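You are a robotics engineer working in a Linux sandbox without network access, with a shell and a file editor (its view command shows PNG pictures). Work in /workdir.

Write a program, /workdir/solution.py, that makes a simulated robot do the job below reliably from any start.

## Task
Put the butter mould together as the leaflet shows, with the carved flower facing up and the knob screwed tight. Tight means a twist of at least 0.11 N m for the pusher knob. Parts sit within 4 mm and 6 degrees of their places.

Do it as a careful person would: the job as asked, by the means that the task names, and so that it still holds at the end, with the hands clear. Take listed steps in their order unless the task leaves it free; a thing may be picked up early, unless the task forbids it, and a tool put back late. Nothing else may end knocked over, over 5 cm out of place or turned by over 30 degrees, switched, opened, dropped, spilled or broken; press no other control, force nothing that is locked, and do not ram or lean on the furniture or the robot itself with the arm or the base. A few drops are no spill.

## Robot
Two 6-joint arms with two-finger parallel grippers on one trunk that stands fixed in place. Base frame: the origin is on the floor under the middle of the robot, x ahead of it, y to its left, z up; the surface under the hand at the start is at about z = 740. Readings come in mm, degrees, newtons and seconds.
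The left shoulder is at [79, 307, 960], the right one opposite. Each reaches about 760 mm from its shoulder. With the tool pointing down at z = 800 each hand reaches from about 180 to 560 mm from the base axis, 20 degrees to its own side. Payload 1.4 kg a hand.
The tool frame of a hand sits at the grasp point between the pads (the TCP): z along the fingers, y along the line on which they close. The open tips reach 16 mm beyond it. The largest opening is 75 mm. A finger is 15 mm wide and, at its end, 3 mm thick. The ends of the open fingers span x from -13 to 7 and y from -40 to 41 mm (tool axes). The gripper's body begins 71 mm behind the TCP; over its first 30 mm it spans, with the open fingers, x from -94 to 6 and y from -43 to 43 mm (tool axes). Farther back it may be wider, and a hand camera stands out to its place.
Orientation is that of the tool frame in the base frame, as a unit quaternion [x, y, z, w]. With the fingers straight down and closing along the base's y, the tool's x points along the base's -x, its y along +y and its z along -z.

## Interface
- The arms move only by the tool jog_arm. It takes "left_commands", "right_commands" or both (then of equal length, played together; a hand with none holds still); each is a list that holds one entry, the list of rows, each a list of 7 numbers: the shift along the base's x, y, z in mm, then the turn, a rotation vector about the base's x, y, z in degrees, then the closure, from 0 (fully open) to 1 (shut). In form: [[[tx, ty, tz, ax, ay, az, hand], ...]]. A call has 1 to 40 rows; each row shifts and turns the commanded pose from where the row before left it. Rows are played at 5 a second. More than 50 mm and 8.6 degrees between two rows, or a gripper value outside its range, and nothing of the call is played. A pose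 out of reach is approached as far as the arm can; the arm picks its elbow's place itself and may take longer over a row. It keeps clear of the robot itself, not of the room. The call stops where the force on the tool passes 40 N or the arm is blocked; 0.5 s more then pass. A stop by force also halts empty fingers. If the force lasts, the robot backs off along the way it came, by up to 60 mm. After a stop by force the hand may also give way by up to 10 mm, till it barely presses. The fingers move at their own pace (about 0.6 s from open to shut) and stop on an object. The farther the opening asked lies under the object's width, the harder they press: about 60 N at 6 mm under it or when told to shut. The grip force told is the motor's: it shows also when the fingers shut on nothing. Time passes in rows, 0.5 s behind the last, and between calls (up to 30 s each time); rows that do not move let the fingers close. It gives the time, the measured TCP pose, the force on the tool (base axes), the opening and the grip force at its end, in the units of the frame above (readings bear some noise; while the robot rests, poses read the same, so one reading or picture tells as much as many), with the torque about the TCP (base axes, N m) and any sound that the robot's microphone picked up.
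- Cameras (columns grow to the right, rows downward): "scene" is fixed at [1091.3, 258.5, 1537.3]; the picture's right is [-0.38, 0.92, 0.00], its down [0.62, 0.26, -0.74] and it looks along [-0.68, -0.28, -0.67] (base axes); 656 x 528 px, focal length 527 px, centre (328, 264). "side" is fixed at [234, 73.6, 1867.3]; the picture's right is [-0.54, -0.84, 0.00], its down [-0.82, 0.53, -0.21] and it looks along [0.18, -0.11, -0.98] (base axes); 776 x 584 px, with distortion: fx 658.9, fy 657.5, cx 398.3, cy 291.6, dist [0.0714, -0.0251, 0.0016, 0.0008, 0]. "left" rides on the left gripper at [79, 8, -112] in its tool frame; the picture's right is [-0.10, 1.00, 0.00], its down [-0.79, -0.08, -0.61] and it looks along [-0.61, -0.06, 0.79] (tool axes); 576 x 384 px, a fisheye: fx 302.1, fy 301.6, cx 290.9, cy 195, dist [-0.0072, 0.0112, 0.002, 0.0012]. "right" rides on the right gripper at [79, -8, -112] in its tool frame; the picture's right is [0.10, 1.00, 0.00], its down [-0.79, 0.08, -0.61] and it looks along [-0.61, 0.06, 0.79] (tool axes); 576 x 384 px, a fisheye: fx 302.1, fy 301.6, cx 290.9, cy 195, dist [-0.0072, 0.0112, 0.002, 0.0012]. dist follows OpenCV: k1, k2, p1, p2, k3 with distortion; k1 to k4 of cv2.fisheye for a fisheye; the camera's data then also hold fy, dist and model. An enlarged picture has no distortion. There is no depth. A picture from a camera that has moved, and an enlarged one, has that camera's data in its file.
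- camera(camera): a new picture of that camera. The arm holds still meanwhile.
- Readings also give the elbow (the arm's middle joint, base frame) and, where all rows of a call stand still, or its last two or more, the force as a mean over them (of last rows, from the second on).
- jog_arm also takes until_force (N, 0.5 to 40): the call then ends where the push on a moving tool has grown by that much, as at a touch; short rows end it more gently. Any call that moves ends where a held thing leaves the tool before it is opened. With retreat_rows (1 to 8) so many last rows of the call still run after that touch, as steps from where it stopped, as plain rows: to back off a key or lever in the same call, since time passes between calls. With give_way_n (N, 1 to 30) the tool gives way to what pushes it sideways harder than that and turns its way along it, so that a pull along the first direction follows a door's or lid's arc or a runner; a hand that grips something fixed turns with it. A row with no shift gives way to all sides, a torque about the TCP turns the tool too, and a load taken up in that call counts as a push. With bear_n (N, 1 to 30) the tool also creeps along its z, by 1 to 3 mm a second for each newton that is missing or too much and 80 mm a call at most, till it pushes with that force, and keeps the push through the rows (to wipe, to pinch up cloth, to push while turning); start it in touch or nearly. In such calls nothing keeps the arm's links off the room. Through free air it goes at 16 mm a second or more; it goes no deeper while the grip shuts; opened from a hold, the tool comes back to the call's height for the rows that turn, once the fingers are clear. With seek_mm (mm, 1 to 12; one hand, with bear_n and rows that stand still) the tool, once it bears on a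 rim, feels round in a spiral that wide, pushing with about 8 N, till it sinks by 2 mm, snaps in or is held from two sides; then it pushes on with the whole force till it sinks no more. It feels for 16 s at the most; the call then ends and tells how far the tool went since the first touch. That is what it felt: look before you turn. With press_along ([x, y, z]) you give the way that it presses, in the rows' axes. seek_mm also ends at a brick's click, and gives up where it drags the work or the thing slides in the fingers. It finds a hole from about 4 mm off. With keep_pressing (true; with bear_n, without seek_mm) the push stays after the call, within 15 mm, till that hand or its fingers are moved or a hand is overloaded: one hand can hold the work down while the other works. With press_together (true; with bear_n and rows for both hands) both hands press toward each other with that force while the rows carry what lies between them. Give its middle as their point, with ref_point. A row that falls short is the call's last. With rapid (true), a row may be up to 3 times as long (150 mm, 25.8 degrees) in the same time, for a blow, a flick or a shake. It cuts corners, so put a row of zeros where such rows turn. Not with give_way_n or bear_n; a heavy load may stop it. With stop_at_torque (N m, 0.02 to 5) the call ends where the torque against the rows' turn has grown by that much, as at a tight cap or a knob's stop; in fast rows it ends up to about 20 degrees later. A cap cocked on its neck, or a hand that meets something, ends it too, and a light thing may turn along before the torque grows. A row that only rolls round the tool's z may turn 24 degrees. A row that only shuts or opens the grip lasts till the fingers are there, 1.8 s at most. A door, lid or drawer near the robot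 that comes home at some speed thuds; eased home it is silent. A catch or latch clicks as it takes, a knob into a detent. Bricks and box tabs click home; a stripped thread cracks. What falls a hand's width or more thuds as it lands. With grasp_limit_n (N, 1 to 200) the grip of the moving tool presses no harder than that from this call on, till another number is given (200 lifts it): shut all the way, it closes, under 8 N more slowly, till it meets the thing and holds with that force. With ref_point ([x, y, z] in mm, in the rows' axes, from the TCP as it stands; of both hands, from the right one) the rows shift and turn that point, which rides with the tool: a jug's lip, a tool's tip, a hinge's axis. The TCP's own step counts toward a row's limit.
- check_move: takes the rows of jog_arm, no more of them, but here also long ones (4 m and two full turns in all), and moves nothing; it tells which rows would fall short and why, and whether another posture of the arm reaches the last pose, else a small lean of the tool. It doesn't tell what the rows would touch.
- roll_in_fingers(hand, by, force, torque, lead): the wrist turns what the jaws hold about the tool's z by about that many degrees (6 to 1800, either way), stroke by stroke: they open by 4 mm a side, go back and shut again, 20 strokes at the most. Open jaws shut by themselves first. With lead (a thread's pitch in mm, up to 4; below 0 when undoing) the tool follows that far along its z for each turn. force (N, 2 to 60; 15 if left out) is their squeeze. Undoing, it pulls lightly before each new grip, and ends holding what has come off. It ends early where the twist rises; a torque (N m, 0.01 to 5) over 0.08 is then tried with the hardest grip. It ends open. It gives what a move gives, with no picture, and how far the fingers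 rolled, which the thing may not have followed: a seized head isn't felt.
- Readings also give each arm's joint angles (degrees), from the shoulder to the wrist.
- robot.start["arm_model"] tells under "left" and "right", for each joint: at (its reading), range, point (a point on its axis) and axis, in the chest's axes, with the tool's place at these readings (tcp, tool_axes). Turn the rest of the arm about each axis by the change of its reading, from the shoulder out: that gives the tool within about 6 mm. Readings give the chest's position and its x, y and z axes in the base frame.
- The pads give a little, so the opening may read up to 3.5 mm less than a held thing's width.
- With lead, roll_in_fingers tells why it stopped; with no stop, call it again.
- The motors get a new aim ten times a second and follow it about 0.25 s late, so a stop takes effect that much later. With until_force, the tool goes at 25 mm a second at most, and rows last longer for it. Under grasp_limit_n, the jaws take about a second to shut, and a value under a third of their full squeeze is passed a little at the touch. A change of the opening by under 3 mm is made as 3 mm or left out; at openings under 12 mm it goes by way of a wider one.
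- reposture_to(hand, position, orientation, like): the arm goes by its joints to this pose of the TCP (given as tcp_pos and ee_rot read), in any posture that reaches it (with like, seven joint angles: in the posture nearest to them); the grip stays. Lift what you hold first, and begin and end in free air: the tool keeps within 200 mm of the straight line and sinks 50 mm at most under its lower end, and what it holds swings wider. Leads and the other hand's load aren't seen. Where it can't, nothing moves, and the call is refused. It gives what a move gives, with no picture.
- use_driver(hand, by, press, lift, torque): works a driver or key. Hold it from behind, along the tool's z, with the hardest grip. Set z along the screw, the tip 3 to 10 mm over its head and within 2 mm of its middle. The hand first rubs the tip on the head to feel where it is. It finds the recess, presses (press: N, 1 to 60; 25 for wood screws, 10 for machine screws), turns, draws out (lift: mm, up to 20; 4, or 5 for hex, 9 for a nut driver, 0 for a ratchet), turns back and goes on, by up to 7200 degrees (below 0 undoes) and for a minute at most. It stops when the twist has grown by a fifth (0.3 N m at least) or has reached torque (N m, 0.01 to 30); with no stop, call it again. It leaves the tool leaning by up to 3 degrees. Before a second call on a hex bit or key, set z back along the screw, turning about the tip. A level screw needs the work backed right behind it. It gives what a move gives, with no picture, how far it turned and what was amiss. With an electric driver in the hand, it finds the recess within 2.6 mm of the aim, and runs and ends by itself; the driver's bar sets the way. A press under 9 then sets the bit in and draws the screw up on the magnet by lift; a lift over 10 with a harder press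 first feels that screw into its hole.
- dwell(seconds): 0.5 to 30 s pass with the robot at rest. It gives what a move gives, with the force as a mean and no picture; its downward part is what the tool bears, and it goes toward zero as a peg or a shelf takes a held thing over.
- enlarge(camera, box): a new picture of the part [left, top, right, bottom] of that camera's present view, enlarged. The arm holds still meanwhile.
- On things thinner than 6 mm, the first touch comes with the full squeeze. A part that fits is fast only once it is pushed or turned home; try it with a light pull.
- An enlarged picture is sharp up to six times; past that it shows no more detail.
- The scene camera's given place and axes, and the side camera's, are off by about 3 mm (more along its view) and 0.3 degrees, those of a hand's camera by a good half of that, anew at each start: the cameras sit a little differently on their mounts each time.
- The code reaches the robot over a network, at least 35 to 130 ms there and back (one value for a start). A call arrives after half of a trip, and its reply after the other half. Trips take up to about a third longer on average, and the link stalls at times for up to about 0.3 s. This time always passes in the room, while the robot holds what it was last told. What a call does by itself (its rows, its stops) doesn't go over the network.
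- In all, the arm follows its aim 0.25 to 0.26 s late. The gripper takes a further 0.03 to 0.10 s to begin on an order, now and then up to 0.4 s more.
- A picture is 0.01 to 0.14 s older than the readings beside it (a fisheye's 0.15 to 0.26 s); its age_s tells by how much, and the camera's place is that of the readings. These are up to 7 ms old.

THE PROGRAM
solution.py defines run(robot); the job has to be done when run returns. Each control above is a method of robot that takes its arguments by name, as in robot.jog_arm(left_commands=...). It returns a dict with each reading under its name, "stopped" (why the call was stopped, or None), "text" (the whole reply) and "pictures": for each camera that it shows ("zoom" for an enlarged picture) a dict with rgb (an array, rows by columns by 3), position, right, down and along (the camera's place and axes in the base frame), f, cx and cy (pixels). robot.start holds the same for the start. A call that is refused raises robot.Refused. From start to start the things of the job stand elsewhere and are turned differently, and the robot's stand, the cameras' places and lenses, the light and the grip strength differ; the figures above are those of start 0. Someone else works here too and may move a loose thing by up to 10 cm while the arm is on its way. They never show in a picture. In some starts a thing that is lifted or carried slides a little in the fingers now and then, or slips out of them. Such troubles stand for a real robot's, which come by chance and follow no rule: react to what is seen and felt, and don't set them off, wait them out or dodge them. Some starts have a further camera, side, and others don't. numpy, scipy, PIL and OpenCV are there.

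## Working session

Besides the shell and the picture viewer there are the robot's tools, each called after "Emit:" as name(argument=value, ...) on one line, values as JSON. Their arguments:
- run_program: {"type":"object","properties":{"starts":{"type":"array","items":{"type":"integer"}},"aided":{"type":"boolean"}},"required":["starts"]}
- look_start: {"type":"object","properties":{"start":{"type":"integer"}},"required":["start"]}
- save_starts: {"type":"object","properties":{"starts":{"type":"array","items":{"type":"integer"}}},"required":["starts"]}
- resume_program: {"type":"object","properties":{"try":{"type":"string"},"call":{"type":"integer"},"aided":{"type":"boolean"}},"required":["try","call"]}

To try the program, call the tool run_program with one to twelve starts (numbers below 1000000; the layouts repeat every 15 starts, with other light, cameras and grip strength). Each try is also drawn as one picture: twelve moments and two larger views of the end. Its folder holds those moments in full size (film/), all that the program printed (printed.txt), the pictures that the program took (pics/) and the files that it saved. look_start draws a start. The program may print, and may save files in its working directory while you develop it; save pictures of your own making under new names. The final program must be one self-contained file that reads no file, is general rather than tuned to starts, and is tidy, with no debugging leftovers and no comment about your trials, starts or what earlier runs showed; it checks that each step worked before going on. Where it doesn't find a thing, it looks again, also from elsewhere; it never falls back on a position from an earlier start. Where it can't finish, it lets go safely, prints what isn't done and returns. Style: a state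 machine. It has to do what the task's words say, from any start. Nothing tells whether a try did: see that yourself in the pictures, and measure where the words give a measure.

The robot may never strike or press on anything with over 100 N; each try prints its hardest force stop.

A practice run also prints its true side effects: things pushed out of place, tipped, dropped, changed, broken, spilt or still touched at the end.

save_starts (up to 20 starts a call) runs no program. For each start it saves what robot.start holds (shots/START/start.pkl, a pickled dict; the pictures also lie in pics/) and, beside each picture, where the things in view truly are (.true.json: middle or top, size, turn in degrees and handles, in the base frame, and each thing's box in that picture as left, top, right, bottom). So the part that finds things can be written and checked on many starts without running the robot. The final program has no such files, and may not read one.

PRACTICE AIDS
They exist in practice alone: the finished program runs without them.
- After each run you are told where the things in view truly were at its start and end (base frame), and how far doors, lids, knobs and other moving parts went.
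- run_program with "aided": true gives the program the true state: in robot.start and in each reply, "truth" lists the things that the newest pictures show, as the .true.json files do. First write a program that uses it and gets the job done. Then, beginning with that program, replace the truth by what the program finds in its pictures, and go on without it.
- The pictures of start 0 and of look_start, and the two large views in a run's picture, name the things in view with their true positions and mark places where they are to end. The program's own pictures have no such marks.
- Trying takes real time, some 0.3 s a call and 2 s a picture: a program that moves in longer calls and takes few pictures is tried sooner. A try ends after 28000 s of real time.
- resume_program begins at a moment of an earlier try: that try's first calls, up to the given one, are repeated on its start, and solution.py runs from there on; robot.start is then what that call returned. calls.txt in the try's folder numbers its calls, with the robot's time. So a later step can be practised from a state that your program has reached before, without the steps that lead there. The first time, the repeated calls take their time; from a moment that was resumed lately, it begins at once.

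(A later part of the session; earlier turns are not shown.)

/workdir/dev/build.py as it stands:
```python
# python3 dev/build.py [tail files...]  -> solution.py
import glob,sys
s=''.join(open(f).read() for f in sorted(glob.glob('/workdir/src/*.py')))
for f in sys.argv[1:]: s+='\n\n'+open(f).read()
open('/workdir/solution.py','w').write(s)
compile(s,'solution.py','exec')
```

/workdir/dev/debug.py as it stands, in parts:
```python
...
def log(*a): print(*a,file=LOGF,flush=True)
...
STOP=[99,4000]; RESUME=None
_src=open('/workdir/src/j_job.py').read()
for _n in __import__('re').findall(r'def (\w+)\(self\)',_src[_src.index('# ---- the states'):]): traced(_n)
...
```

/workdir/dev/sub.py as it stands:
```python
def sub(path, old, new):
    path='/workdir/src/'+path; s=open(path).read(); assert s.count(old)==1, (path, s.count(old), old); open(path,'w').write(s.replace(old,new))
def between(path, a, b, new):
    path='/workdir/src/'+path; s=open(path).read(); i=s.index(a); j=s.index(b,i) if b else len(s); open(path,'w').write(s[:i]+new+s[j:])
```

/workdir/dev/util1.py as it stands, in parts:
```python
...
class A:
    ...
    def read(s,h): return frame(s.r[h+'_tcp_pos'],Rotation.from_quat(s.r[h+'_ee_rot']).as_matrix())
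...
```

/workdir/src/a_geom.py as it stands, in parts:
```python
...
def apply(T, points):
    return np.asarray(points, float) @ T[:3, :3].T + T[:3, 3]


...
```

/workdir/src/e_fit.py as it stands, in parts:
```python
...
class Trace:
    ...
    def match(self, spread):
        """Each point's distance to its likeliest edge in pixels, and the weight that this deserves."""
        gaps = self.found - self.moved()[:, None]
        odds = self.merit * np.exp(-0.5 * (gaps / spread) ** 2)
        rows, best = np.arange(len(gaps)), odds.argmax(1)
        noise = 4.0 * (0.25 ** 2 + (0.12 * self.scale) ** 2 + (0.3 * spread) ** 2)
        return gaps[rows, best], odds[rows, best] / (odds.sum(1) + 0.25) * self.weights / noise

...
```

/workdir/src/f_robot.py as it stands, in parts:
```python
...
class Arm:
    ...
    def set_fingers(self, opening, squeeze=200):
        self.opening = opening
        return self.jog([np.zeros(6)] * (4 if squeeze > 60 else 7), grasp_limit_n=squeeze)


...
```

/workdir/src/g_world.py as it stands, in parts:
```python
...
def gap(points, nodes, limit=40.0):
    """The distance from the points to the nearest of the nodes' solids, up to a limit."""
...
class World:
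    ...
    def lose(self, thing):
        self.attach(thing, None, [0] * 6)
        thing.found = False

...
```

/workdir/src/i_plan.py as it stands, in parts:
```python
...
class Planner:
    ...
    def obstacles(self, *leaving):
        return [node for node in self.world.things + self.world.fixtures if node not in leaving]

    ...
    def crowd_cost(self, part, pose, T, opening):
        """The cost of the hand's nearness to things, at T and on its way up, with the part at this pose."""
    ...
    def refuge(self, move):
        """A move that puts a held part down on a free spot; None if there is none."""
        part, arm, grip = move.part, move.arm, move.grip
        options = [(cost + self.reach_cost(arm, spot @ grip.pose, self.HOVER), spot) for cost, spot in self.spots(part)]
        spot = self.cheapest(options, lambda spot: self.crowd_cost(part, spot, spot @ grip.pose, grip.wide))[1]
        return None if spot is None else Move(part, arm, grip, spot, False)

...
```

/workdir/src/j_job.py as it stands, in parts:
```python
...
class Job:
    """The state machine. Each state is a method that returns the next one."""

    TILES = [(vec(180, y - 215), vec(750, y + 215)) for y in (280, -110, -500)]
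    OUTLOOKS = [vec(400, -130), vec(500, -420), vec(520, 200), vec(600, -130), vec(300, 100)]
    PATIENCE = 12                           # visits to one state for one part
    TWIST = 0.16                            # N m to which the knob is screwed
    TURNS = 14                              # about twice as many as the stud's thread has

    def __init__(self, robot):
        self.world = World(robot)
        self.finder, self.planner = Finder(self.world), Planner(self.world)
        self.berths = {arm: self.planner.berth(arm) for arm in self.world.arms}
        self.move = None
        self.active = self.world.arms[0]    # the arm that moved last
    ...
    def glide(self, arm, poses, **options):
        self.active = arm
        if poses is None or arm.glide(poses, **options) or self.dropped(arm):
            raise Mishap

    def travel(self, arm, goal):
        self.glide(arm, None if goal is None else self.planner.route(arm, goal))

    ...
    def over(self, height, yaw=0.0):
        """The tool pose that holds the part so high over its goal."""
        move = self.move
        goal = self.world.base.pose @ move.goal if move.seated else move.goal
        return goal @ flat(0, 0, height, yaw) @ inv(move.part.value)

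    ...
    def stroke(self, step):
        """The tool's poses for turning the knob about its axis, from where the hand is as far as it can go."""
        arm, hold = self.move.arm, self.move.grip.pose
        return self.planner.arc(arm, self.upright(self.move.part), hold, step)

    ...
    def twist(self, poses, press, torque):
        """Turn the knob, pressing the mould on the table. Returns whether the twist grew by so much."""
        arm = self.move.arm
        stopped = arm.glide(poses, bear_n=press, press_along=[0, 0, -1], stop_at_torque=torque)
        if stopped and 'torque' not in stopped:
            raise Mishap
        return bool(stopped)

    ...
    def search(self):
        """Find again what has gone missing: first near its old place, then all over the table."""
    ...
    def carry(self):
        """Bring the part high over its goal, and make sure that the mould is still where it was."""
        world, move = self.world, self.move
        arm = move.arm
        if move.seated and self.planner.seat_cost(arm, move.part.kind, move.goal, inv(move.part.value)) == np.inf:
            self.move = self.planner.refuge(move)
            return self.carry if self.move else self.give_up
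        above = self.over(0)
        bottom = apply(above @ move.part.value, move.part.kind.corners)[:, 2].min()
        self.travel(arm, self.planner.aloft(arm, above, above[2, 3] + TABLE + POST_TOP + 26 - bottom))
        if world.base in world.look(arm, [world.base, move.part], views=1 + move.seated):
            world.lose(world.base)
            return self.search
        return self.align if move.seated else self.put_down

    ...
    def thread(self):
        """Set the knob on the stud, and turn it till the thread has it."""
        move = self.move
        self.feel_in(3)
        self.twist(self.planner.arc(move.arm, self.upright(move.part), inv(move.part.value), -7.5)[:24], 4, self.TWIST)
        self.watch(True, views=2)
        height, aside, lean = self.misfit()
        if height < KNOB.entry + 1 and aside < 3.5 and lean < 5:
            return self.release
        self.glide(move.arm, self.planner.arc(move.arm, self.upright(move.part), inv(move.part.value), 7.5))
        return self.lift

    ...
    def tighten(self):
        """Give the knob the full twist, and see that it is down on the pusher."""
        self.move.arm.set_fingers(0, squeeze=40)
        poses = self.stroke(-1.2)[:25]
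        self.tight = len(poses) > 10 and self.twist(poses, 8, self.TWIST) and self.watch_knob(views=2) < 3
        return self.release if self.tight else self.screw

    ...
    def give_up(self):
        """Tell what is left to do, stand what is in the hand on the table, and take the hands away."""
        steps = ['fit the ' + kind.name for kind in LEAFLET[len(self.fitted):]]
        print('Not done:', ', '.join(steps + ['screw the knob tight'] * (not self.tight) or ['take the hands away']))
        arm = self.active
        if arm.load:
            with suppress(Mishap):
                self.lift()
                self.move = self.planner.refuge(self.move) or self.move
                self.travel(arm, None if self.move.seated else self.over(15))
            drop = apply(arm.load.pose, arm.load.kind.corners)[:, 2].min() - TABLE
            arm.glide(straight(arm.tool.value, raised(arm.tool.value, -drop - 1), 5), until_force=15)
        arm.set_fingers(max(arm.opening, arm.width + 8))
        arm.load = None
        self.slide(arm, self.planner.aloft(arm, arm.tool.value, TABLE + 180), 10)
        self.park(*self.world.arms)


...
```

```bash
cd /workdir; for s in 18 8 1; do echo "--- $s"; grep -E 'EXP|crack|sound' runs/017_start$s/log.txt | cut -c1-150|awk 'NR<12'; done; awk '/== choose fitted=5/,0' runs/017_start14/log.txt | cut -c1-250
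```

```text
--- 18
EXP 14
EXP M [-0.02, -0.17, 0.15] roll -0.6 [('pusher k', 104.0), ('butter p', -154.0), ('butter m', -152.0)]
EXP M [0.03, -0.12, 0.17] roll 1.2 [('pusher k', 102.0), ('butter p', -154.0), ('butter m', -152.0)]
EXP M [0.01, -0.18, 0.2] roll 2.9 [('pusher k', 100.0), ('butter p', -154.0), ('butter m', -152.0)]
EXP M [-0.03, -0.13, 0.22] roll 4.2 [('pusher k', 98.0), ('butter p', -154.0), ('butter m', -152.0)]
EXP M [-0.05, -0.02, 0.22] roll 6.4 [('pusher k', 96.0), ('butter p', -154.0), ('butter m', -152.0)]
EXP M [-0.01, -0.08, 0.23] roll 7.5 [('pusher k', 95.0), ('butter p', -154.0), ('butter m', -152.0)]
EXP M [0.03, 0.0, 0.21] roll 9.8 [('pusher k', 92.0), ('butter p', -154.0), ('butter m', -152.0)]
EXP M [-0.05, 0.01, 0.25] roll 11.5 [('pusher k', 90.0), ('butter p', -154.0), ('butter m', -152.0)]
EXP M [-0.09, 0.02, 0.33] roll 12.9 [('pusher k', 89.0), ('butter p', -154.0), ('butter m', -152.0)]
EXP M [-0.04, 0.0, 0.4] roll 14.2 [('pusher k', 87.0), ('butter p', -156.0), ('butter m', -153.0)]
--- 8
EXP 14
EXP M [0.01, -0.05, 0.19] roll 11.8 [('pusher k', 174.0), ('butter p', -168.0), ('butter m', 15.0)]
EXP M [-0.02, 0.02, 0.24] roll 13.4 [('pusher k', 172.0), ('butter p', -168.0), ('butter m', 15.0)]
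EXP M [-0.04, 0.01, 0.22] roll 14.8 [('pusher k', 171.0), ('butter p', -168.0), ('butter m', 15.0)]
EXP M [0.0, 0.01, 0.21] roll 16.7 [('pusher k', 168.0), ('butter p', -168.0), ('butter m', 15.0)]
EXP M [0.01, 0.02, 0.22] roll 18.6 [('pusher k', 166.0), ('butter p', -168.0), ('butter m', 15.0)]
EXP M [-0.02, -0.06, 0.4] roll 19.2 [('pusher k', 166.0), ('butter p', -168.0), ('butter m', 14.0)]
EXP M [-0.01, 0.01, 0.42] roll 20.6 [('pusher k', 164.0), ('butter p', -170.0), ('butter m', 12.0)]
EXP M [0.04, -0.03, 0.39] roll 22.4 [('pusher k', 162.0), ('butter p', -172.0), ('butter m', 10.0)]
EXP M [0.03, -0.05, 0.42] roll 24.3 [('pusher k', 160.0), ('butter p', -174.0), ('butter m', 8.0)]
EXP M [0.04, -0.05, 0.44] roll 25.7 [('pusher k', 158.0), ('butter p', -176.0), ('butter m', 7.0)]
--- 1
EXP 14
EXP M [0.13, -0.04, 0.26] roll 16.0 [('pusher k', 41.0), ('butter p', -2.0), ('butter m', 1.0)]
EXP M [0.11, 0.08, 0.52] roll 17.0 [('pusher k', 40.0), ('butter p', -3.0), ('butter m', 0.0)]
EXP M [0.07, 0.1, 0.45] roll 18.5 [('pusher k', 38.0), ('butter p', -4.0), ('butter m', -2.0)]
EXP M [0.06, 0.11, 0.5] roll 20.2 [('pusher k', 36.0), ('butter p', -6.0), ('butter m', -4.0)]
EXP M [0.09, 0.02, 0.5] roll 22.0 [('pusher k', 35.0), ('butter p', -8.0), ('butter m', -6.0)]
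EXP M [0.1, 0.09, 0.51] roll 23.7 [('pusher k', 33.0), ('butter p', -10.0), ('butter m', -7.0)]
EXP M [0.13, 0.08, 0.49] roll 25.4 [('pusher k', 32.0), ('butter p', -10.0), ('butter m', -8.0)]
EXP M [0.06, 0.04, 0.5] roll 27.3 [('pusher k', 31.0), ('butter p', -11.0), ('butter m', -9.0)]
EXP M [0.07, 0.1, 0.48] roll 29.1 [('pusher k', 31.0), ('butter p', -11.0), ('butter m', -9.0)]
EXP M [0.06, 0.09, 0.43] roll 31.2 [('pusher k', 31.0), ('butter p', -11.0), ('butter m', -9.0)]
== choose fitted=5 n=200 real=820 
== approach fitted=5 n=200 real=825 ('tie bar', 'right', 'yaw-0 tilt-28 sh0 z20 skew30', 'seat', array([-80.,   0., -90.]))
   #201 jog_arm r 26 rows [ 152.3 -147.5   22.    -9.5  -36.9 -146.3]  t 399.4 p [620.3, -210.4, 885.3] F [2.7, 1.7, 1.1] w 57.1 0.1  
     @202 ri          tie ba 0.85/1 d [-0.1  0.   0.  -0.4  1.2 -0.2] err[-0.9 -3.3 -0.5] y-0 t9/9 0.3s
== descend fitted=5 n=202 real=836 
   #203 jog_arm r 7 rows [  1.1  -2.2 -94.1   0.2   1.7  -0.4]  t 401.8 p [622.6, -214.4, 791.4] F [-7.3, -2.1, 0.9] w 57.1 0.0  
     @204 ri          tie ba 0.12/-1 d [0. 0. 0. 0. 0. 0.] err[ -8.9 -66.3   7.5] y-1 t9/0 0.4s
     @205 ri+sc       tie ba 0.12/-1 d [0. 0. 0. 0. 0. 0.] err[ -8.9 -66.3   7.5] y-1 t9/0 0.6s
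MISHAP [('descend', 1909)]
== recover fitted=5 n=205 real=842 
   #206 jog_arm r 6 rows [ 0.2  0.1 42.5  0.  -0.1  0. ]  t 404.9 p [622.3, -213.9, 831.0] F [3.1, 1.5, -2.1] w 57.1 0.0  
== choose fitted=5 n=206 real=843 
== search fitted=5 n=206 real=843 
  FOUND [('tie b', np.float64(0.8), [629.0, -159.0, 740.0])] missing []
== choose fitted=5 n=209 real=849 
== approach fitted=5 n=209 real=853 ('tie bar', 'right', 'yaw-0 tilt-42 sh0 z20 skew15', 'spot', array([ 320.,    0., -150.]))
   #210 jog_arm r 8 rows [ -3.4  62.   53.3   0.7 -10.4 -12.9]  t 413.4 p [617.9, -150.0, 886.6] F [-5.8, -4.1, 0.0] w 44.9 0.0  
     @211 ri          tie ba 0.74/1 d [ 0.2  0.2 -0.   0.  -0.  -0.1] err[-1.4 -2.4  0. ] y-0 t0/0 0.2s
== descend fitted=5 n=211 real=859 
   #212 jog_arm r 7 rows [  12.     1.1 -101.2   -0.    -0.3   -0.3]  t 415.9 p [629.4, -150.1, 786.0] F [-6.5, -3.3, 0.5] w 44.9 0.2  
     @213 ri          tie ba 0.74/1 d [-0.3 -0.3  0.   0.  -0.  -0. ] err[-1.6 -2.6  0. ] y-0 t0/0 0.3s
   #214 jog_arm r 5 rows [ -1.2   2.3 -20.6   0.3  -0.    0.7]  t 417.9 p [628.6, -149.6, 766.3] F [-6.6, -4.2, 1.1] w 44.9 0.0  
     @215 ri          tie ba 0.74/1 d [-0.1 -0.  -0.   0.  -0.   0. ] err[-1.7 -2.7  0. ] y-0 t0/0 0.2s
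== grasp fitted=5 n=215 real=866 
   #216 jog_arm r 4 rows [0. 0. 0. 0. 0. 0.] {'grasp_limit_n': 200} t 419.8 p [630.3, -148.7, 766.2] F [-7.1, -3.1, 0.8] w 17.2 60.0  
== lift fitted=5 n=216 real=867 
   #217 jog_arm r 5 rows [ 0.5  0.2 27.6  0.  -0.1  0. ]  t 421.4 p [628.9, -149.0, 788.8] F [-0.7, -0.2, -2.6] w 17.2 59.5  
     @218 ri          tie ba 0.81/1 d [-3.1 -0.  -1.9 -0.5  0.4 -0.5] err[-1.  -2.5  1.7] y-0 t0/0 0.7s
== carry fitted=5 n=218 real=872 
MISHAP [('carry', 1956), ('travel', 1742), ('glide', 1739)]
== recover fitted=5 n=218 real=872 
== lift fitted=5 n=218 real=872 
   #219 jog_arm r 5 rows [-0.1 -0.1 25.  -0.   0.   0. ]  t 424.8 p [628.9, -149.2, 813.6] F [1.1, 0.0, -1.6] w 17.2 60.1  
     @220 ri          tie ba 0.82/1 d [-0.  -0.   0.1  0.  -0.   0. ] err[-0.9 -2.7  1.5] y-0 t0/0 1.0s
== carry fitted=5 n=220 real=878 
   #221 jog_arm r 19 rows [-316.4  155.4   76.8    0.9   -2.4   73.7]  t 430.1 p [313.1, 5.7, 892.6] F [1.8, 2.9, -0.3] w 17.2 59.5  
     @222 ri          base b 0.69/1 d [ 0.2  0.1  0.1  0.1  0.1 -0.2] err[-2.6 -1.8  0.4] y0 t0/0 1.2s
     @222 ri          tie ba 0.72/1 d [-0.1  0.   0.2  0.  -0.1  0.1] err[-2.  -0.9  1.5] y-0 t0/1 0.7s
== put_down fitted=5 n=222 real=888 
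== carry fitted=5 n=222 real=888 
   #223 jog_arm r 5 rows [ 0.3  0.5 -0.5  0.4  0.1  0.3]  t 433.4 p [313.2, 6.1, 892.4] F [1.2, 2.4, -1.2] w 17.2 59.8  
     @224 ri          base b 0.68/1 d [ 0. -0. -0. -0.  0. -0.] err[-2.6 -1.8  0.4] y0 t0/0 0.5s
     @224 ri          tie ba 0.73/1 d [-0.1 -0.   0.1  0.  -0.   0. ] err[-2.4 -0.8  1.2] y0 t0/1 0.4s
== put_down fitted=5 n=224 real=894 
== carry fitted=5 n=224 real=894 
   #225 jog_arm r 5 rows [ 0.1 -0.1 -1.5  0.1  0.4 -0.3]  t 436.4 p [313.3, 5.8, 891.5] F [0.2, 2.1, 0.1] w 17.2 60.1  
     @226 ri          base b 0.70/1 d [ 0.  0. -0. -0. -0.  0.] err[-2.6 -1.8  0.4] y0 t0/0 0.5s
     @226 ri          tie ba 0.73/1 d [-0.  -0.   0.   0.1 -0.  -0. ] err[-1.5 -1.   1.3] y0 t0/0 0.4s
== put_down fitted=5 n=226 real=899 
== carry fitted=5 n=226 real=899 
   #227 jog_arm r 5 rows [ 1.3 -0.6  1.3 -0.5 -0.3  0. ]  t 439.4 p [314.5, 6.9, 893.7] F [-0.8, -1.6, 0.2] w 17.2 60.0  
     @228 ri          base b 0.69/1 d [-0.  0. -0. -0. -0.  0.] err[-2.6 -1.8  0.4] y0 t0/0 0.5s
     @228 ri          tie ba 0.75/1 d [-0. -0.  0.  0. -0.  0.] err[-1.9 -0.9  0.5] y-0 t0/0 0.4s
== put_down fitted=5 n=228 real=905 
== carry fitted=5 n=228 real=905 
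   #229 jog_arm r 5 rows [-2.3 -1.1 -2.6  0.1  0.7 -0. ]  t 442.5 p [312.7, 5.7, 890.8] F [-0.3, 0.9, 0.6] w 17.2 60.0  
     @230 ri          base b 0.70/1 d [-0.  0. -0.  0.  0. -0.] err[-2.6 -1.8  0.4] y0 t0/0 0.5s
     @230 ri          tie ba 0.74/1 d [-0. -0.  0.  0. -0.  0.] err[-1.8 -1.2  0.7] y0 t0/0 0.3s
== put_down fitted=5 n=230 real=910 
== carry fitted=5 n=230 real=911 
   #231 jog_arm r 5 rows [ 2.   0.6  3.7  0.2 -0.5 -0.3]  t 445.4 p [314.0, 6.0, 892.6] F [2.2, 3.2, -1.6] w 17.2 60.2  
     @232 ri          base b 0.69/1 d [ 0. -0. -0.  0.  0.  0.] err[-2.6 -1.8  0.4] y0 t0/0 0.5s
     @232 ri          tie ba 0.75/1 d [-0. -0.  0.  0. -0. -0.] err[-1.8 -1.6  1.2] y0 t0/0 0.4s
== put_down fitted=5 n=232 real=917 
== carry fitted=5 n=232 real=917 
   #233 jog_arm r 5 rows [-0.1 -0.4 -0.2 -0.2  0.  -0. ]  t 448.5 p [314.8, 6.4, 893.7] F [-0.9, -0.2, -1.5] w 17.2 60.2  
     @234 ri          base b 0.68/1 d [ 0.  0. -0.  0.  0.  0.] err[-2.6 -1.8  0.4] y0 t0/0 0.8s
     @234 ri          tie ba 0.74/1 d [-0. -0.  0.  0. -0.  0.] err[-2.1 -1.2  1.1] y-0 t0/0 0.5s
== put_down fitted=5 n=234 real=924 
== carry fitted=5 n=234 real=924 
   #235 jog_arm r 5 rows [-1.6 -1.4 -2.1 -0.6  0.   0.4]  t 451.5 p [313.4, 5.6, 892.8] F [2.1, 2.3, -0.3] w 17.2 59.7  
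     @236 ri          base b 0.67/1 d [-0.  0. -0.  0.  0. -0.] err[-2.6 -1.8  0.4] y0 t0/0 0.6s
     @236 ri          tie ba 0.73/1 d [-0. -0.  0.  0. -0.  0.] err[-2.1 -0.8  0.5] y-0 t0/0 0.3s
== put_down fitted=5 n=236 real=930 
== carry fitted=5 n=236 real=930 
   #237 jog_arm r 5 rows [-1.   1.9 -0.1  0.4  0.2  0.5]  t 454.6 p [311.7, 6.2, 891.7] F [1.2, 0.8, -1.2] w 17.2 60.0  
     @238 ri          base b 0.69/1 d [-0.  0. -0.  0.  0.  0.] err[-2.6 -1.8  0.4] y0 t0/0 0.5s
     @238 ri          tie ba 0.71/1 d [-0. -0.  0.  0. -0.  0.] err[-1.6 -0.7  1.4] y0 t0/1 0.4s
== put_down fitted=5 n=238 real=936 
== carry fitted=5 n=238 real=936 
   #239 jog_arm r 5 rows [ 1.3  1.4  1.6  0.6  0.1 -0.4]  t 457.6 p [312.7, 6.2, 892.3] F [-0.9, 0.1, -2.0] w 17.2 60.1  
     @240 ri          base b 0.65/1 d [ 0. -0. -0.  0.  0. -0.] err[-2.6 -1.8  0.4] y0 t0/0 0.5s
     @240 ri          tie ba 0.72/1 d [-0. -0.  0.  0. -0.  0.] err[-1.9 -1.3  0.9] y-1 t0/0 0.4s
== put_down fitted=5 n=240 real=942 
== carry fitted=5 n=240 real=942 
   #241 jog_arm r 5 rows [ 1.4 -1.1  0.2 -0.2 -0.3 -0.5]  t 460.6 p [314.1, 6.2, 892.8] F [-0.9, 0.9, -0.8] w 17.2 60.3  
     @242 ri          base b 0.70/1 d [ 0. -0. -0.  0.  0. -0.] err[-2.6 -1.8  0.4] y0 t0/0 0.5s
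     @242 ri          tie ba 0.74/1 d [-0. -0.  0.  0. -0.  0.] err[-1.7 -1.3  0.5] y0 t0/0 0.5s
== put_down fitted=5 n=242 real=948 
== give_up fitted=5 n=242 real=948 
== lift fitted=5 n=242 real=948 
   #243 jog_arm r 5 rows [-0.6 -0.7 24.5 -0.2  0.1  0. ]  t 463.7 p [312.7, 7.6, 915.8] F [0.0, -0.5, -1.2] w 17.2 60.1  
     @244 ri          tie ba 0.80/1 d [ 0.  0.  0. -0.  0.  0.] err[-2.9  0.1  0.5] y0 t0/1 0.6s
   #245 jog_arm r 9 rows [  -0.1   -2.  -137.7   -0.6    0.4    0.5]  t 467.1 p [312.8, 3.1, 780.4] F [-1.3, 0.2, 1.8] w 17.2 60.1  
   #246 jog_arm r 6 rows [ -0.1  -0.  -16.3  -0.    0.    0. ] {'until_force': 15} t 468.9 p [315.4, 5.3, 766.0] F [-3.3, -2.9, 4.3] w 17.2 60.0  
   #247 jog_arm r 4 rows [0. 0. 0. 0. 0. 0.] {'grasp_limit_n': 200} t 470.3 p [315.0, 5.6, 765.8] F [-2.1, -2.5, 3.8] w 25.1 0.0  
   #248 jog_arm r 19 rows [  0.1   0.7 164.    0.1  -0.1   0.1]  t 474.7 p [314.1, 6.5, 926.5] F [-1.0, -2.2, -1.3] w 25.1 0.0  
MISHAP [('give_up', 2134), ('park', 1750), ('travel', 1742), ('glide', 1739)]
```

```bash
cd /workdir; cat > dev/brief.py <<'EOF'
# compact course of the runs: python3 dev/brief.py 017
import sys,glob,re
for d in sorted(glob.glob('/workdir/runs/%s*'%sys.argv[1])):
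    out=[]; low=0
    for l in open(d+'/log.txt'):
        m=re.match(r'== (\w+) fitted=(\d+) n=(\d+) real=\d+ ?(.*)',l)
        if m:
            s,f,n,x=m.groups()
            if s=='approach':
                p=re.findall(r"'([^']*)'",x); out.append('\n  [%s] %s %s %s %s:'%(n,p[0][:5],p[1][0],p[2],p[3]))
            elif s=='screw' and out[-1].startswith('screw'): out[-1]='screw*%d'%(int(out[-1][6:] or 1)+1)
            elif s not in('choose','descend','grasp','lift','release','inspect'): out.append(s if s=='screw' else '%s@%s'%(s,n))
        elif l.startswith('MISHAP'): out.append('MISHAP:'+re.findall(r"'(\w+)'",l)[0])
        elif 'FOUND' in l: out.append('found(%s)miss%s'%(','.join(re.findall(r"\('([\w ]+)', np",l)) if l.count('np.')<5 else 'many',l.split('missing')[1].strip()))
        elif 'stopped in' in l and 'torque' not in l: out.append('STOP#'+l.split()[0][1:])
        elif re.search(r'thud|crack|click|left the|slid',l): out.append('SOUND#'+l.split()[0][1:])
    print('##',d.split('/')[-1],' '.join(out).replace(' sh0','').replace(' skew0',''))
EOF
python3 dev/brief.py 017; awk '/== rake/{c++} c==1' runs/017_start18/log.txt | head -24 | cut -c1-200
```

```text
## 017_start1 survey@0 found(many)miss[] 
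  [8] flowe l yaw-0 tilt-20 z21 seat: carry@19 align@22 insert@25 align@27 insert@30 
  [37] side  l yaw-0 tilt-20 z47 seat: carry@46 align@49 insert@54 
  [63] side  l yaw180 tilt-42 z47 seat: carry@72 align@76 insert@83 
  [92] end b r yaw180 tilt-20 z53 seat: carry@102 align@105 insert@115 
  [128] end b r yaw180 tilt-20 z53 seat: carry@137 align@140 insert@159 
  [172] tie b l yaw-0 tilt-47 z19 seat: carry@182 align@186 insert@194 
  [201] tie b r yaw180 tilt28 z21 skew30 seat: carry@211 align@214 insert@221 
  [228] pushe r yaw90 tilt-0 z48 seat: carry@237 align@240 insert@250 
  [257] knob r yaw75 tilt-0 z27 seat: carry@266 align@270 thread@276 reach_knob@283 screw*9 tighten@346 finish@368
## 017_start14 survey@0 found(many)miss[] 
  [8] flowe l yaw-0 tilt-0 z20 spot: carry@17 put_down@19 
  [25] flowe r yaw180 tilt-10 z21 seat: carry@35 align@38 insert@41 
  [48] side  l yaw-0 tilt-28 z47 seat: carry@59 align@62 insert@69 align@71 insert@81 
  [90] side  l yaw-0 tilt-35 z47 spot: carry@102 put_down@104 
  [110] side  r yaw180 tilt-0 z46 seat: carry@120 align@123 insert@126 
  [135] end b r yaw180 tilt-20 z53 seat: carry@144 align@147 insert@156 
  [170] end b r yaw180 tilt-20 z53 seat: carry@179 align@182 insert@191 
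  [200] tie b r yaw-0 tilt-28 z20 skew30 seat: MISHAP:descend recover@205 search@206 found(tie b)miss[] 
  [209] tie b r yaw-0 tilt-42 z20 skew15 spot: carry@218 MISHAP:carry recover@218 carry@220 put_down@222 carry@222 put_down@224 carry@224 put_down@226 carry@226 put_down@228 carry@228 put_down@230 carry@230 put_down@232 carry@232 put_down@234 carry@234 put_down@236 carry@236 put_down@238 carry@238 put_down@240 carry@240 put_down@242 give_up@242 MISHAP:give_up
## 017_start18 survey@0 found(many)miss[] 
  [8] flowe r yaw180 tilt-20 z21 seat: carry@17 align@20 insert@23 
  [30] side  l yaw180 tilt-20 z47 spot: carry@44 put_down@46 
  [52] side  r yaw-0 tilt-0 z46 seat: carry@62 align@65 insert@70 
  [79] side  l yaw-0 tilt-35 z47 spot: carry@93 put_down@95 
  [101] side  r yaw180 tilt-0 z46 seat: carry@111 align@114 insert@117 
  [126] end b r yaw180 tilt-20 z53 seat: carry@138 align@141 insert@147 
  [157] end b r yaw180 tilt-20 z53 seat: carry@166 align@169 insert@172 
  [182] tie b r yaw180 tilt-28 z20 seat: carry@191 align@194 insert@197 
  [206] tie b l yaw114 tilt-0 sh19 z26 spot: rake@213 search@216 found(tie b)miss[] 
  [219] tie b l yaw104 tilt-0 sh13 z27 spot: rake@225 search@228 found(tie b)miss[] 
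  [231] tie b l yaw-0 tilt-47 sh28 z19 seat: carry@243 align@246 insert@251 
  [259] pushe r yaw90 tilt-0 z48 seat: carry@269 align@272 insert@277 
  [284] knob r yaw150 tilt-42 z28 spot: carry@293 put_down@296 
  [302] knob r yaw-165 tilt-0 z27 seat: carry@311 align@314 thread@317 reach_knob@325 screw*9 tighten@387 finish@409
## 017_start8 survey@0 found(many)miss[] 
  [7] flowe r yaw180 tilt-10 z21 seat: carry@16 align@19 insert@22 
  [29] side  l yaw-0 tilt-0 z46 spot: carry@39 put_down@41 
  [47] side  r yaw180 tilt-0 z46 seat: carry@57 align@60 insert@70 
  [79] side  l yaw180 tilt-0 z46 skew24 spot: carry@89 put_down@91 
  [97] side  r yaw-0 tilt-0 z46 seat: carry@107 align@110 insert@113 
  [122] end b r yaw180 tilt-20 z53 seat: carry@131 align@135 insert@143 
  [153] end b r yaw180 tilt-20 z53 seat: carry@163 align@167 insert@177 
  [186] tie b r yaw-0 tilt-0 z19 seat: carry@195 align@198 insert@201 
  [209] tie b r yaw180 tilt-35 z20 seat: carry@218 align@221 insert@226 
  [233] pushe r yaw-90 tilt-0 z48 seat: carry@242 align@245 insert@248 
  [255] knob r yaw45 tilt10 z28 seat: carry@264 align@268 thread@275 reach_knob@283 screw*9 tighten@345 finish@368
== rake fitted=6 n=213 real=822 
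   #214 jog_arm l 14 rows [-51.4  30.4   1.6  -0.2   0.   -0.2]  t 400.6 p [621.2, -39.5, 772.9] F [5.6, -3.1, -2.1] w 17.6 0.0  
   #215 jog_arm l 6 rows [ 4.6 -2.6 30.6  0.   0.1 -0. ]  t 402.5 p [625.9, -43.3, 804.1] F [1.7, -0.8, -0.3] w 17.6 0.1  
   #216 jog_arm l 7 rows [ 0.1  0.2 86.2 -0.   0.  -0. ]  t 404.5 p [627.1, -42.0, 889.1] F [1.7, -1.1, -2.0] w 17.6 0.1  
== search fitted=6 n=216 real=829 
  FOUND [('tie b', np.float64(0.74), [657.0, -87.0, 740.0])] missing []
== choose fitted=6 n=219 real=834 
== approach fitted=6 n=219 real=835 ('tie bar', 'left', 'yaw104 tilt-0 sh13 z27 skew0', 'spot', array([ 647.8, -106.8,  174.7]))
   #220 jog_arm l 5 rows [ 27.6 -23.7  -0.4   2.4   4.1  -0.4]  t 409.4 p [656.3, -66.8, 894.2] F [-9.8, 5.9, 0.7] w 17.6 0.0  
     @221 le          tie ba 0.76/1 d [-0.2 -0.5 -0.   0.  -0.  -0.1] err[3.7 6.  0. ] y-0 t0/0 0.2s
== descend fitted=6 n=221 real=840 
   #222 jog_arm l 7 rows [  -2.4   -1.6 -104.4   -0.4    1.1    0. ]  t 411.6 p [652.9, -67.4, 788.6] F [-1.2, 1.1, 2.2] w 17.6 0.1  
     @223 le          tie ba 0.74/1 d [-0.2 -0.1  0.   0.  -0.   0. ] err[3.4 5.9 0. ] y-0 t0/0 0.2s
   #224 jog_arm l 4 rows [  1.6   0.1 -12.2  -0.1  -1.1   0.3]  t 413.3 p [652.3, -67.3, 777.1] F [1.5, 0.3, 2.3] w 17.6 0.1  
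     @225 le          tie ba 0.73/1 d [-0.1 -0.1  0.   0.  -0.   0. ] err[3.3 5.9 0. ] y-0 t0/0 0.2s
```

```bash
cd /workdir; awk '/== approach fitted=6 n=206/,/== rake/' runs/017_start18/log.txt | cut -c1-200; awk '/== rake/{c++} c==2' runs/017_start18/log.txt | head -7 | cut -c1-200; awk '/== align fitted=4 n=140/,/== release/' runs/017_start1/log.txt | cut -c1-170
```

```text
== approach fitted=6 n=206 real=804 ('tie bar', 'left', 'yaw114 tilt-0 sh19 z26 skew0', 'spot', array([ 660. , -114.1,  164.6]))
   #207 jog_arm r 16 rows [-195.3 -326.1  118.5   29.6    8.4  -15.5]  t 386.6 p [130.8, -506.0, 1000.7] F [0.2, 0.6, 0.2] w 25.0 0.0  
   #208 jog_arm l 29 rows [ 540.  -590.4 -116.7  -21.1  -43.3  -25.2]  t 393.0 p [672.3, -67.0, 886.6] F [3.1, -1.0, 0.6] w 17.6 0.2  
     @209 le          tie ba 0.77/1 d [-0.3 -0.   0.   0.  -0.   0.1] err[ 4.1  5.3 -0. ] y1 t0/0 0.2s
== descend fitted=6 n=209 real=816 
   #210 jog_arm l 7 rows [  1.3  -1.1 -96.9   0.   -0.6   0.3]  t 395.3 p [672.6, -68.7, 791.8] F [-7.8, 4.0, 2.4] w 17.6 0.1  
     @211 le          tie ba 0.67/1 d [-0.2  0.2  0.   0.  -0.  -0. ] err[ 3.9  5.5 -0. ] y1 t0/0 0.2s
   #212 jog_arm l 4 rows [ -0.8  -0.5 -15.4   0.3  -1.1   0. ]  t 397.0 p [672.3, -69.8, 775.6] F [3.3, -0.8, 0.8] w 17.6 0.1  
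     @213 le          tie ba 0.73/1 d [-0. -0.  0.  0. -0.  0.] err[ 3.9  5.5 -0. ] y1 t0/0 0.2s
== rake fitted=6 n=213 real=822 
== rake fitted=6 n=225 real=846 
   #226 jog_arm l 14 rows [-51.2  31.1   1.8   0.   -0.2  -0.4]  t 416.9 p [601.0, -36.3, 775.0] F [4.8, -3.1, -2.7] w 17.6 0.1  
   #227 jog_arm l 6 rows [ 4.6 -2.6 30.5  0.   0.  -0. ]  t 418.7 p [607.0, -38.3, 805.3] F [0.2, 0.4, -2.4] w 17.6 0.0  
   #228 jog_arm l 7 rows [ 0.1  0.2 84.7 -0.  -0.  -0. ]  t 420.7 p [607.7, -38.1, 891.5] F [0.1, 0.7, -2.1] w 17.6 0.0  
== search fitted=6 n=228 real=852 
  FOUND [('tie b', np.float64(0.75), [653.0, -89.0, 740.0])] missing []
== choose fitted=6 n=231 real=857 
== align fitted=4 n=140 real=609 
  misfit [108.6   0.6   0.2] [  0.    0.4 108.5  -0.    0.2   0.5] true [  1.1   0.5 108.5]
   #141 jog_arm r 6 rows [  0.9  -0.2 -45.6   0.2   0.1  -0.9]  t 270.9 p [293.5, -136.9, 879.7] F [0.5, -0.4, 2.0] w 10.8 58.1  
     @143 ri+sc       base b 0.80/2 d [-0.1  0.1 -0.   0.  -0.   0. ] err[-8.8 -1.9  0.5] y-0 t0/0 0.9s
     @143 ri+sc       end bo 0.73/2 d [-0.1 -0.   0.1  0.1 -0.1 -0. ] err[-8.1 -1.9  0.6] y-0 t0/1 1.5s
  misfit [63.7  1.9  0.1] [-0.4  1.8 63.7  0.   0.1  0.2] true [ 0.1  2.5 63.5]
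   #144 jog_arm r 6 rows [ 1.8  0.3  0.3  0.1 -0.  -0.2]  t 274.7 p [295.5, -137.5, 879.7] F [0.1, 0.2, 0.6] w 10.8 57.5  
     @145 ri          base b 0.71/1 d [ 0.  0. -0. -0. -0. -0.] err[-8.8 -1.9  0.5] y-0 t0/0 0.4s
     @145 ri          end bo 0.81/0 d [ 1.3 -0.2 -1.7  0.1  2.1 -0. ] err[-8.1 -3.2  2. ] y0 t2/1 0.3s
     @146 ri+sc       base b 0.81/2 d [-0.  0.  0.  0. -0. -0.] err[-8.8 -1.9  0.5] y-0 t0/0 1.1s
     @146 ri+sc       end bo 0.73/2 d [-0.  -0.   0.1  0.  -0.  -0.1] err[-8.5 -2.4  0.7] y1 t0/1 0.7s
  misfit [63.8  0.9  0.2] [-0.8  0.2 63.7  0.1 -0.2 -0.1] true [ 0.1  0.5 63.5]
   #147 jog_arm r 6 rows [ 0.3  0.6  0.2 -0.4 -0.3  0.1]  t 279.0 p [296.1, -136.0, 880.4] F [-0.3, -2.1, 0.8] w 10.8 57.7  
     @148 ri          base b 0.71/1 d [-0.2  0.1 -0.  -0.  -0.   0. ] err[-9.  -1.8  0.5] y-0 t0/0 0.4s
     @148 ri          end bo 0.85/0 d [ 1.3 -0.1 -1.7 -0.1  2.1  0. ] err[-8.9 -2.5  1.3] y1 t2/1 0.4s
     @149 ri+sc       base b 0.79/2 d [-0.1  0.1  0.   0.  -0.   0. ] err[-8.9 -1.9  0.5] y-0 t0/0 1.3s
     @149 ri+sc       end bo 0.78/2 d [ 0.1 -0.  -0.1 -0.   0.1  0. ] err[-8.9 -1.9  0.2] y1 t0/1 0.7s
  misfit [64.3  1.9  0.4] [-0.5 -1.7 64.3 -0.4  0.1 -0.1] true [ 0.  -1.5 64.5]
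   #150 jog_arm r 6 rows [-1.8  1.1 -0.2  0.3  0.5  0.2]  t 283.3 p [294.7, -134.7, 880.5] F [0.5, 0.1, 1.1] w 10.8 58.4  
     @152 ri+sc       base b 0.81/2 d [-0.  0.  0.  0. -0. -0.] err[-8.9 -1.9  0.5] y-0 t0/0 0.8s
     @152 ri+sc       end bo 0.74/2 d [-0. -0.  0.  0. -0. -0.] err[-8.6 -2.5  0.4] y-0 t0/1 0.9s
  misfit [64.5  1.1  0.2] [ 1.1 -0.  64.4 -0.2 -0.1  0.1] true [ 2.1  0.5 64.5]
   #153 jog_arm r 6 rows [ 0.6 -1.2 -0.5 -0.1  0.   0.2]  t 287.1 p [294.7, -137.0, 881.0] F [0.0, 1.2, 1.4] w 10.8 58.0  
     @154 ri          base b 0.70/1 d [ 0.1 -0.2  0.   0.  -0.   0. ] err[-8.9 -2.   0.5] y-0 t0/0 0.4s
     @154 ri          end bo 0.79/0 d [ 1.3 -0.2 -1.7  0.1  2.1 -0.1] err[-8.  -3.   2.1] y0 t2/1 0.3s
     @155 ri+sc       base b 0.81/2 d [ 0.  -0.1  0.   0.  -0.   0. ] err[-8.9 -2.   0.5] y-0 t0/0 0.7s
     @155 ri+sc       end bo 0.71/2 d [-0.1 -0.   0.1  0.1 -0.  -0. ] err[-8.2 -2.1  0.8] y-0 t0/1 0.7s
  misfit [64.9  1.1  0.1] [-0.5  0.8 64.8  0.1  0.1  0.4] true [ 0.1  1.5 64.5]
   #156 jog_arm r 6 rows [ 0.8 -0.3 -0.9 -0.1 -0.1 -0.7]  t 291.3 p [296.8, -136.4, 879.1] F [0.1, 0.0, 1.0] w 10.8 57.6  
     @157 ri          base b 0.72/1 d [-0.  -0.  -0.  -0.  -0.  -0.1] err[-8.9 -2.   0.5] y-0 t0/0 0.4s
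     @157 ri          end bo 0.84/0 d [ 1.4 -0.1 -1.8 -0.   2.1  0. ] err[-8.  -3.2  1.4] y1 t2/1 0.3s
     @158 ri+sc       base b 0.81/2 d [-0.1  0.   0.   0.  -0.  -0. ] err[-9.  -2.   0.5] y-0 t0/0 0.7s
     @158 ri+sc       end bo 0.73/2 d [ 0. -0.  0.  0. -0. -0.] err[-8.2 -2.4  0.1] y1 t0/1 0.7s
  misfit [63.2  1.3  0.2] [ 0.1 -1.3 63.2  0.2  0.1  0.1] true [ 1.1 -0.5 63.5]
   #159 jog_arm r 6 rows [-1.6  0.   0.9  0.1 -0.2 -0. ]  t 295.6 p [295.3, -135.7, 879.3] F [-0.2, -0.1, 1.4] w 10.8 58.1  
== insert fitted=4 n=159 real=682 
   #160 jog_arm r 26 rows [ 0.  -0.9 -9.4 -0.3  0.2  0.2]  t 301.4 p [295.0, -136.5, 870.1] F [-0.2, 0.1, 0.4] w 10.8 58.0  
     @161 ri          base b 0.69/1 d [-0.6  0.7 -0.   0.  -0.   0.1] err[-9.6 -1.3  0.5] y-0 t0/0 0.5s
     @161 ri          end bo 0.79/0 d [ 1.7 -0.2 -2.1  0.1  2.2 -0. ] err[-8.6 -2.9  1.7] y1 t2/1 0.3s
     @162 ri+sc       base b 0.80/2 d [-0.2  0.2  0.   0.   0.   0. ] err[-9.1 -1.8  0.5] y-0 t0/0 0.7s
     @162 ri+sc       end bo 0.74/1 d [ 0.2  0.  -0.4  0.1  1.  -0.2] err[-8.5 -1.9  0.4] y1 t1/1 0.9s
  misfit [55.   1.1  1.3] [-1.1 -0.1 54.4 -0.   1.3  0.1] true [ 0.1  0.5 54.5]
   #163 jog_arm r 9 rows [ -0.1   0.  -32.6   1.5   0.    0.2]  t 306.6 p [296.1, -138.1, 837.6] F [0.0, 1.0, 1.9] w 10.8 57.7  
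     @164 ri          base b 0.70/1 d [ 0.5 -0.3  0.   0.  -0.  -0.3] err[-8.6 -2.2  0.5] y-1 t0/0 0.4s
     @164 ri          end bo 0.86/0 d [ 0.7 -0.  -0.8 -0.1 -0.8 -0.5] err[-8.5 -3.2  1.3] y1 t1/0 0.5s
     @165 ri+sc       base b 0.76/2 d [ 0.1 -0.1  0.  -0.   0.  -0. ] err[-9.  -1.9  0.5] y-0 t0/0 1.2s
     @165 ri+sc       end bo 0.79/2 d [ 0.3  0.  -0.3 -0.1  0.7  0. ] err[-8.9 -1.7  1. ] y1 t1/0 1.1s
  misfit [22.4  1.7  0.9] [-1.6 -0.5 22.   0.1  0.9  0.2] true [-0.9 -0.5 21.5]
   #166 jog_arm r 7 rows [ -0.7   0.6 -23.7   0.9  -0.1  -0.1]  t 311.7 p [294.8, -137.9, 816.0] F [-1.8, -0.1, 9.5] w 10.8 57.6  
     @167 ri          base b 0.67/1 d [-0.2 -0.  -0.  -0.  -0.  -0. ] err[-9.2 -1.9  0.5] y-0 t0/0 0.4s
     @167 ri          end bo none d [0. 0. 0. 0. 0. 0.] err[-9.  -1.9  1.1] y1 t0/1 0.0s
     @168 ri+sc       base b 0.75/2 d [-0.1  0.  -0.  -0.  -0.   0. ] err[-9.  -1.9  0.5] y-0 t0/0 0.8s
     @168 ri+sc       end bo none d [0. 0. 0. 0. 0. 0.] err[-8.9 -2.   1.1] y1 t0/1 0.0s
     @169 ri+sc+si    base b 0.79/3 d [-0.   0.1  0.   0.1 -0.   0. ] err[-9.  -1.9  0.5] y-0 t0/0 0.9s
     @169 ri+sc+si    end bo none d [0. 0. 0. 0. 0. 0.] err[-8.9 -2.   1.1] y1 t0/1 0.0s
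  misfit [1.1 0.4 0.3] [-0.3  0.3  1.  -0.2 -0.1  0. ] true [0.1 0.5 0.5]
== release fitted=4 n=169 real=734 
```

```bash
cd /workdir; cat > /tmp/e.py <<'EOF'
exec(open('/workdir/dev/sub.py').read())
between('j_job.py','        move = self.move\n        if self.planner.crowd_cost(move.part, move.goal, self.over(0)','            self.move = self.planner.refuge(move)\n            return self.carry if self.move else self.give_up\n        self.travel(move.arm, self.over(15))','''        move = self.move
        if gap(apply(move.goal, move.part.kind.points), self.planner.obstacles(move.part)) < 10:
''')
sub('j_job.py','''        arm.set_fingers(max(arm.opening, arm.width + 8))
        arm.load = None
''','''            self.world.lose(arm.load)
            arm.load = None
        arm.set_fingers(max(arm.opening, arm.width + 8))
''')
sub('j_job.py','TWIST = 0.16   ','TWIST = 0.25   ')
sub('j_job.py','-7.5)[:24], 4, self.TWIST)','-7.5)[:24], 4, 0.15)')
sub('j_job.py','''        poses = self.stroke(-1.2)[:25]
        self.tight = len(poses) > 10 and self.twist(poses, 8, self.TWIST)''','''        poses = self.stroke(-1.3)[:38]
        self.tight = len(poses) > 10 and self.twist(poses, 10, self.TWIST)''')
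EOF
python3 /tmp/e.py; cat > dev/exp7.py <<'EOF'
_release=Job.release
def release(self):
    if self.tight:
        arm=self.move.arm; robot=self.world.robot
        for T in self.stroke(-2)[:3]:
            arm.glide([T]*2,strained=True)
            r=arm.reply; tr={t['name']:t for t in r.get('truth',[])}
            log('EXP M',r[arm.name+'_moment'],'roll',r[arm.name+'_joint angles'][-1],[(k[:8],tr[k]['yaw']) for k in('pusher knob','butter pusher','butter mould base') if k in tr])
    return _release(self)
release.__name__='release'; Job.release=release
EOF
python3 dev/build.py dev/debug.py dev/exp7.py
```

```text
(no output)
```

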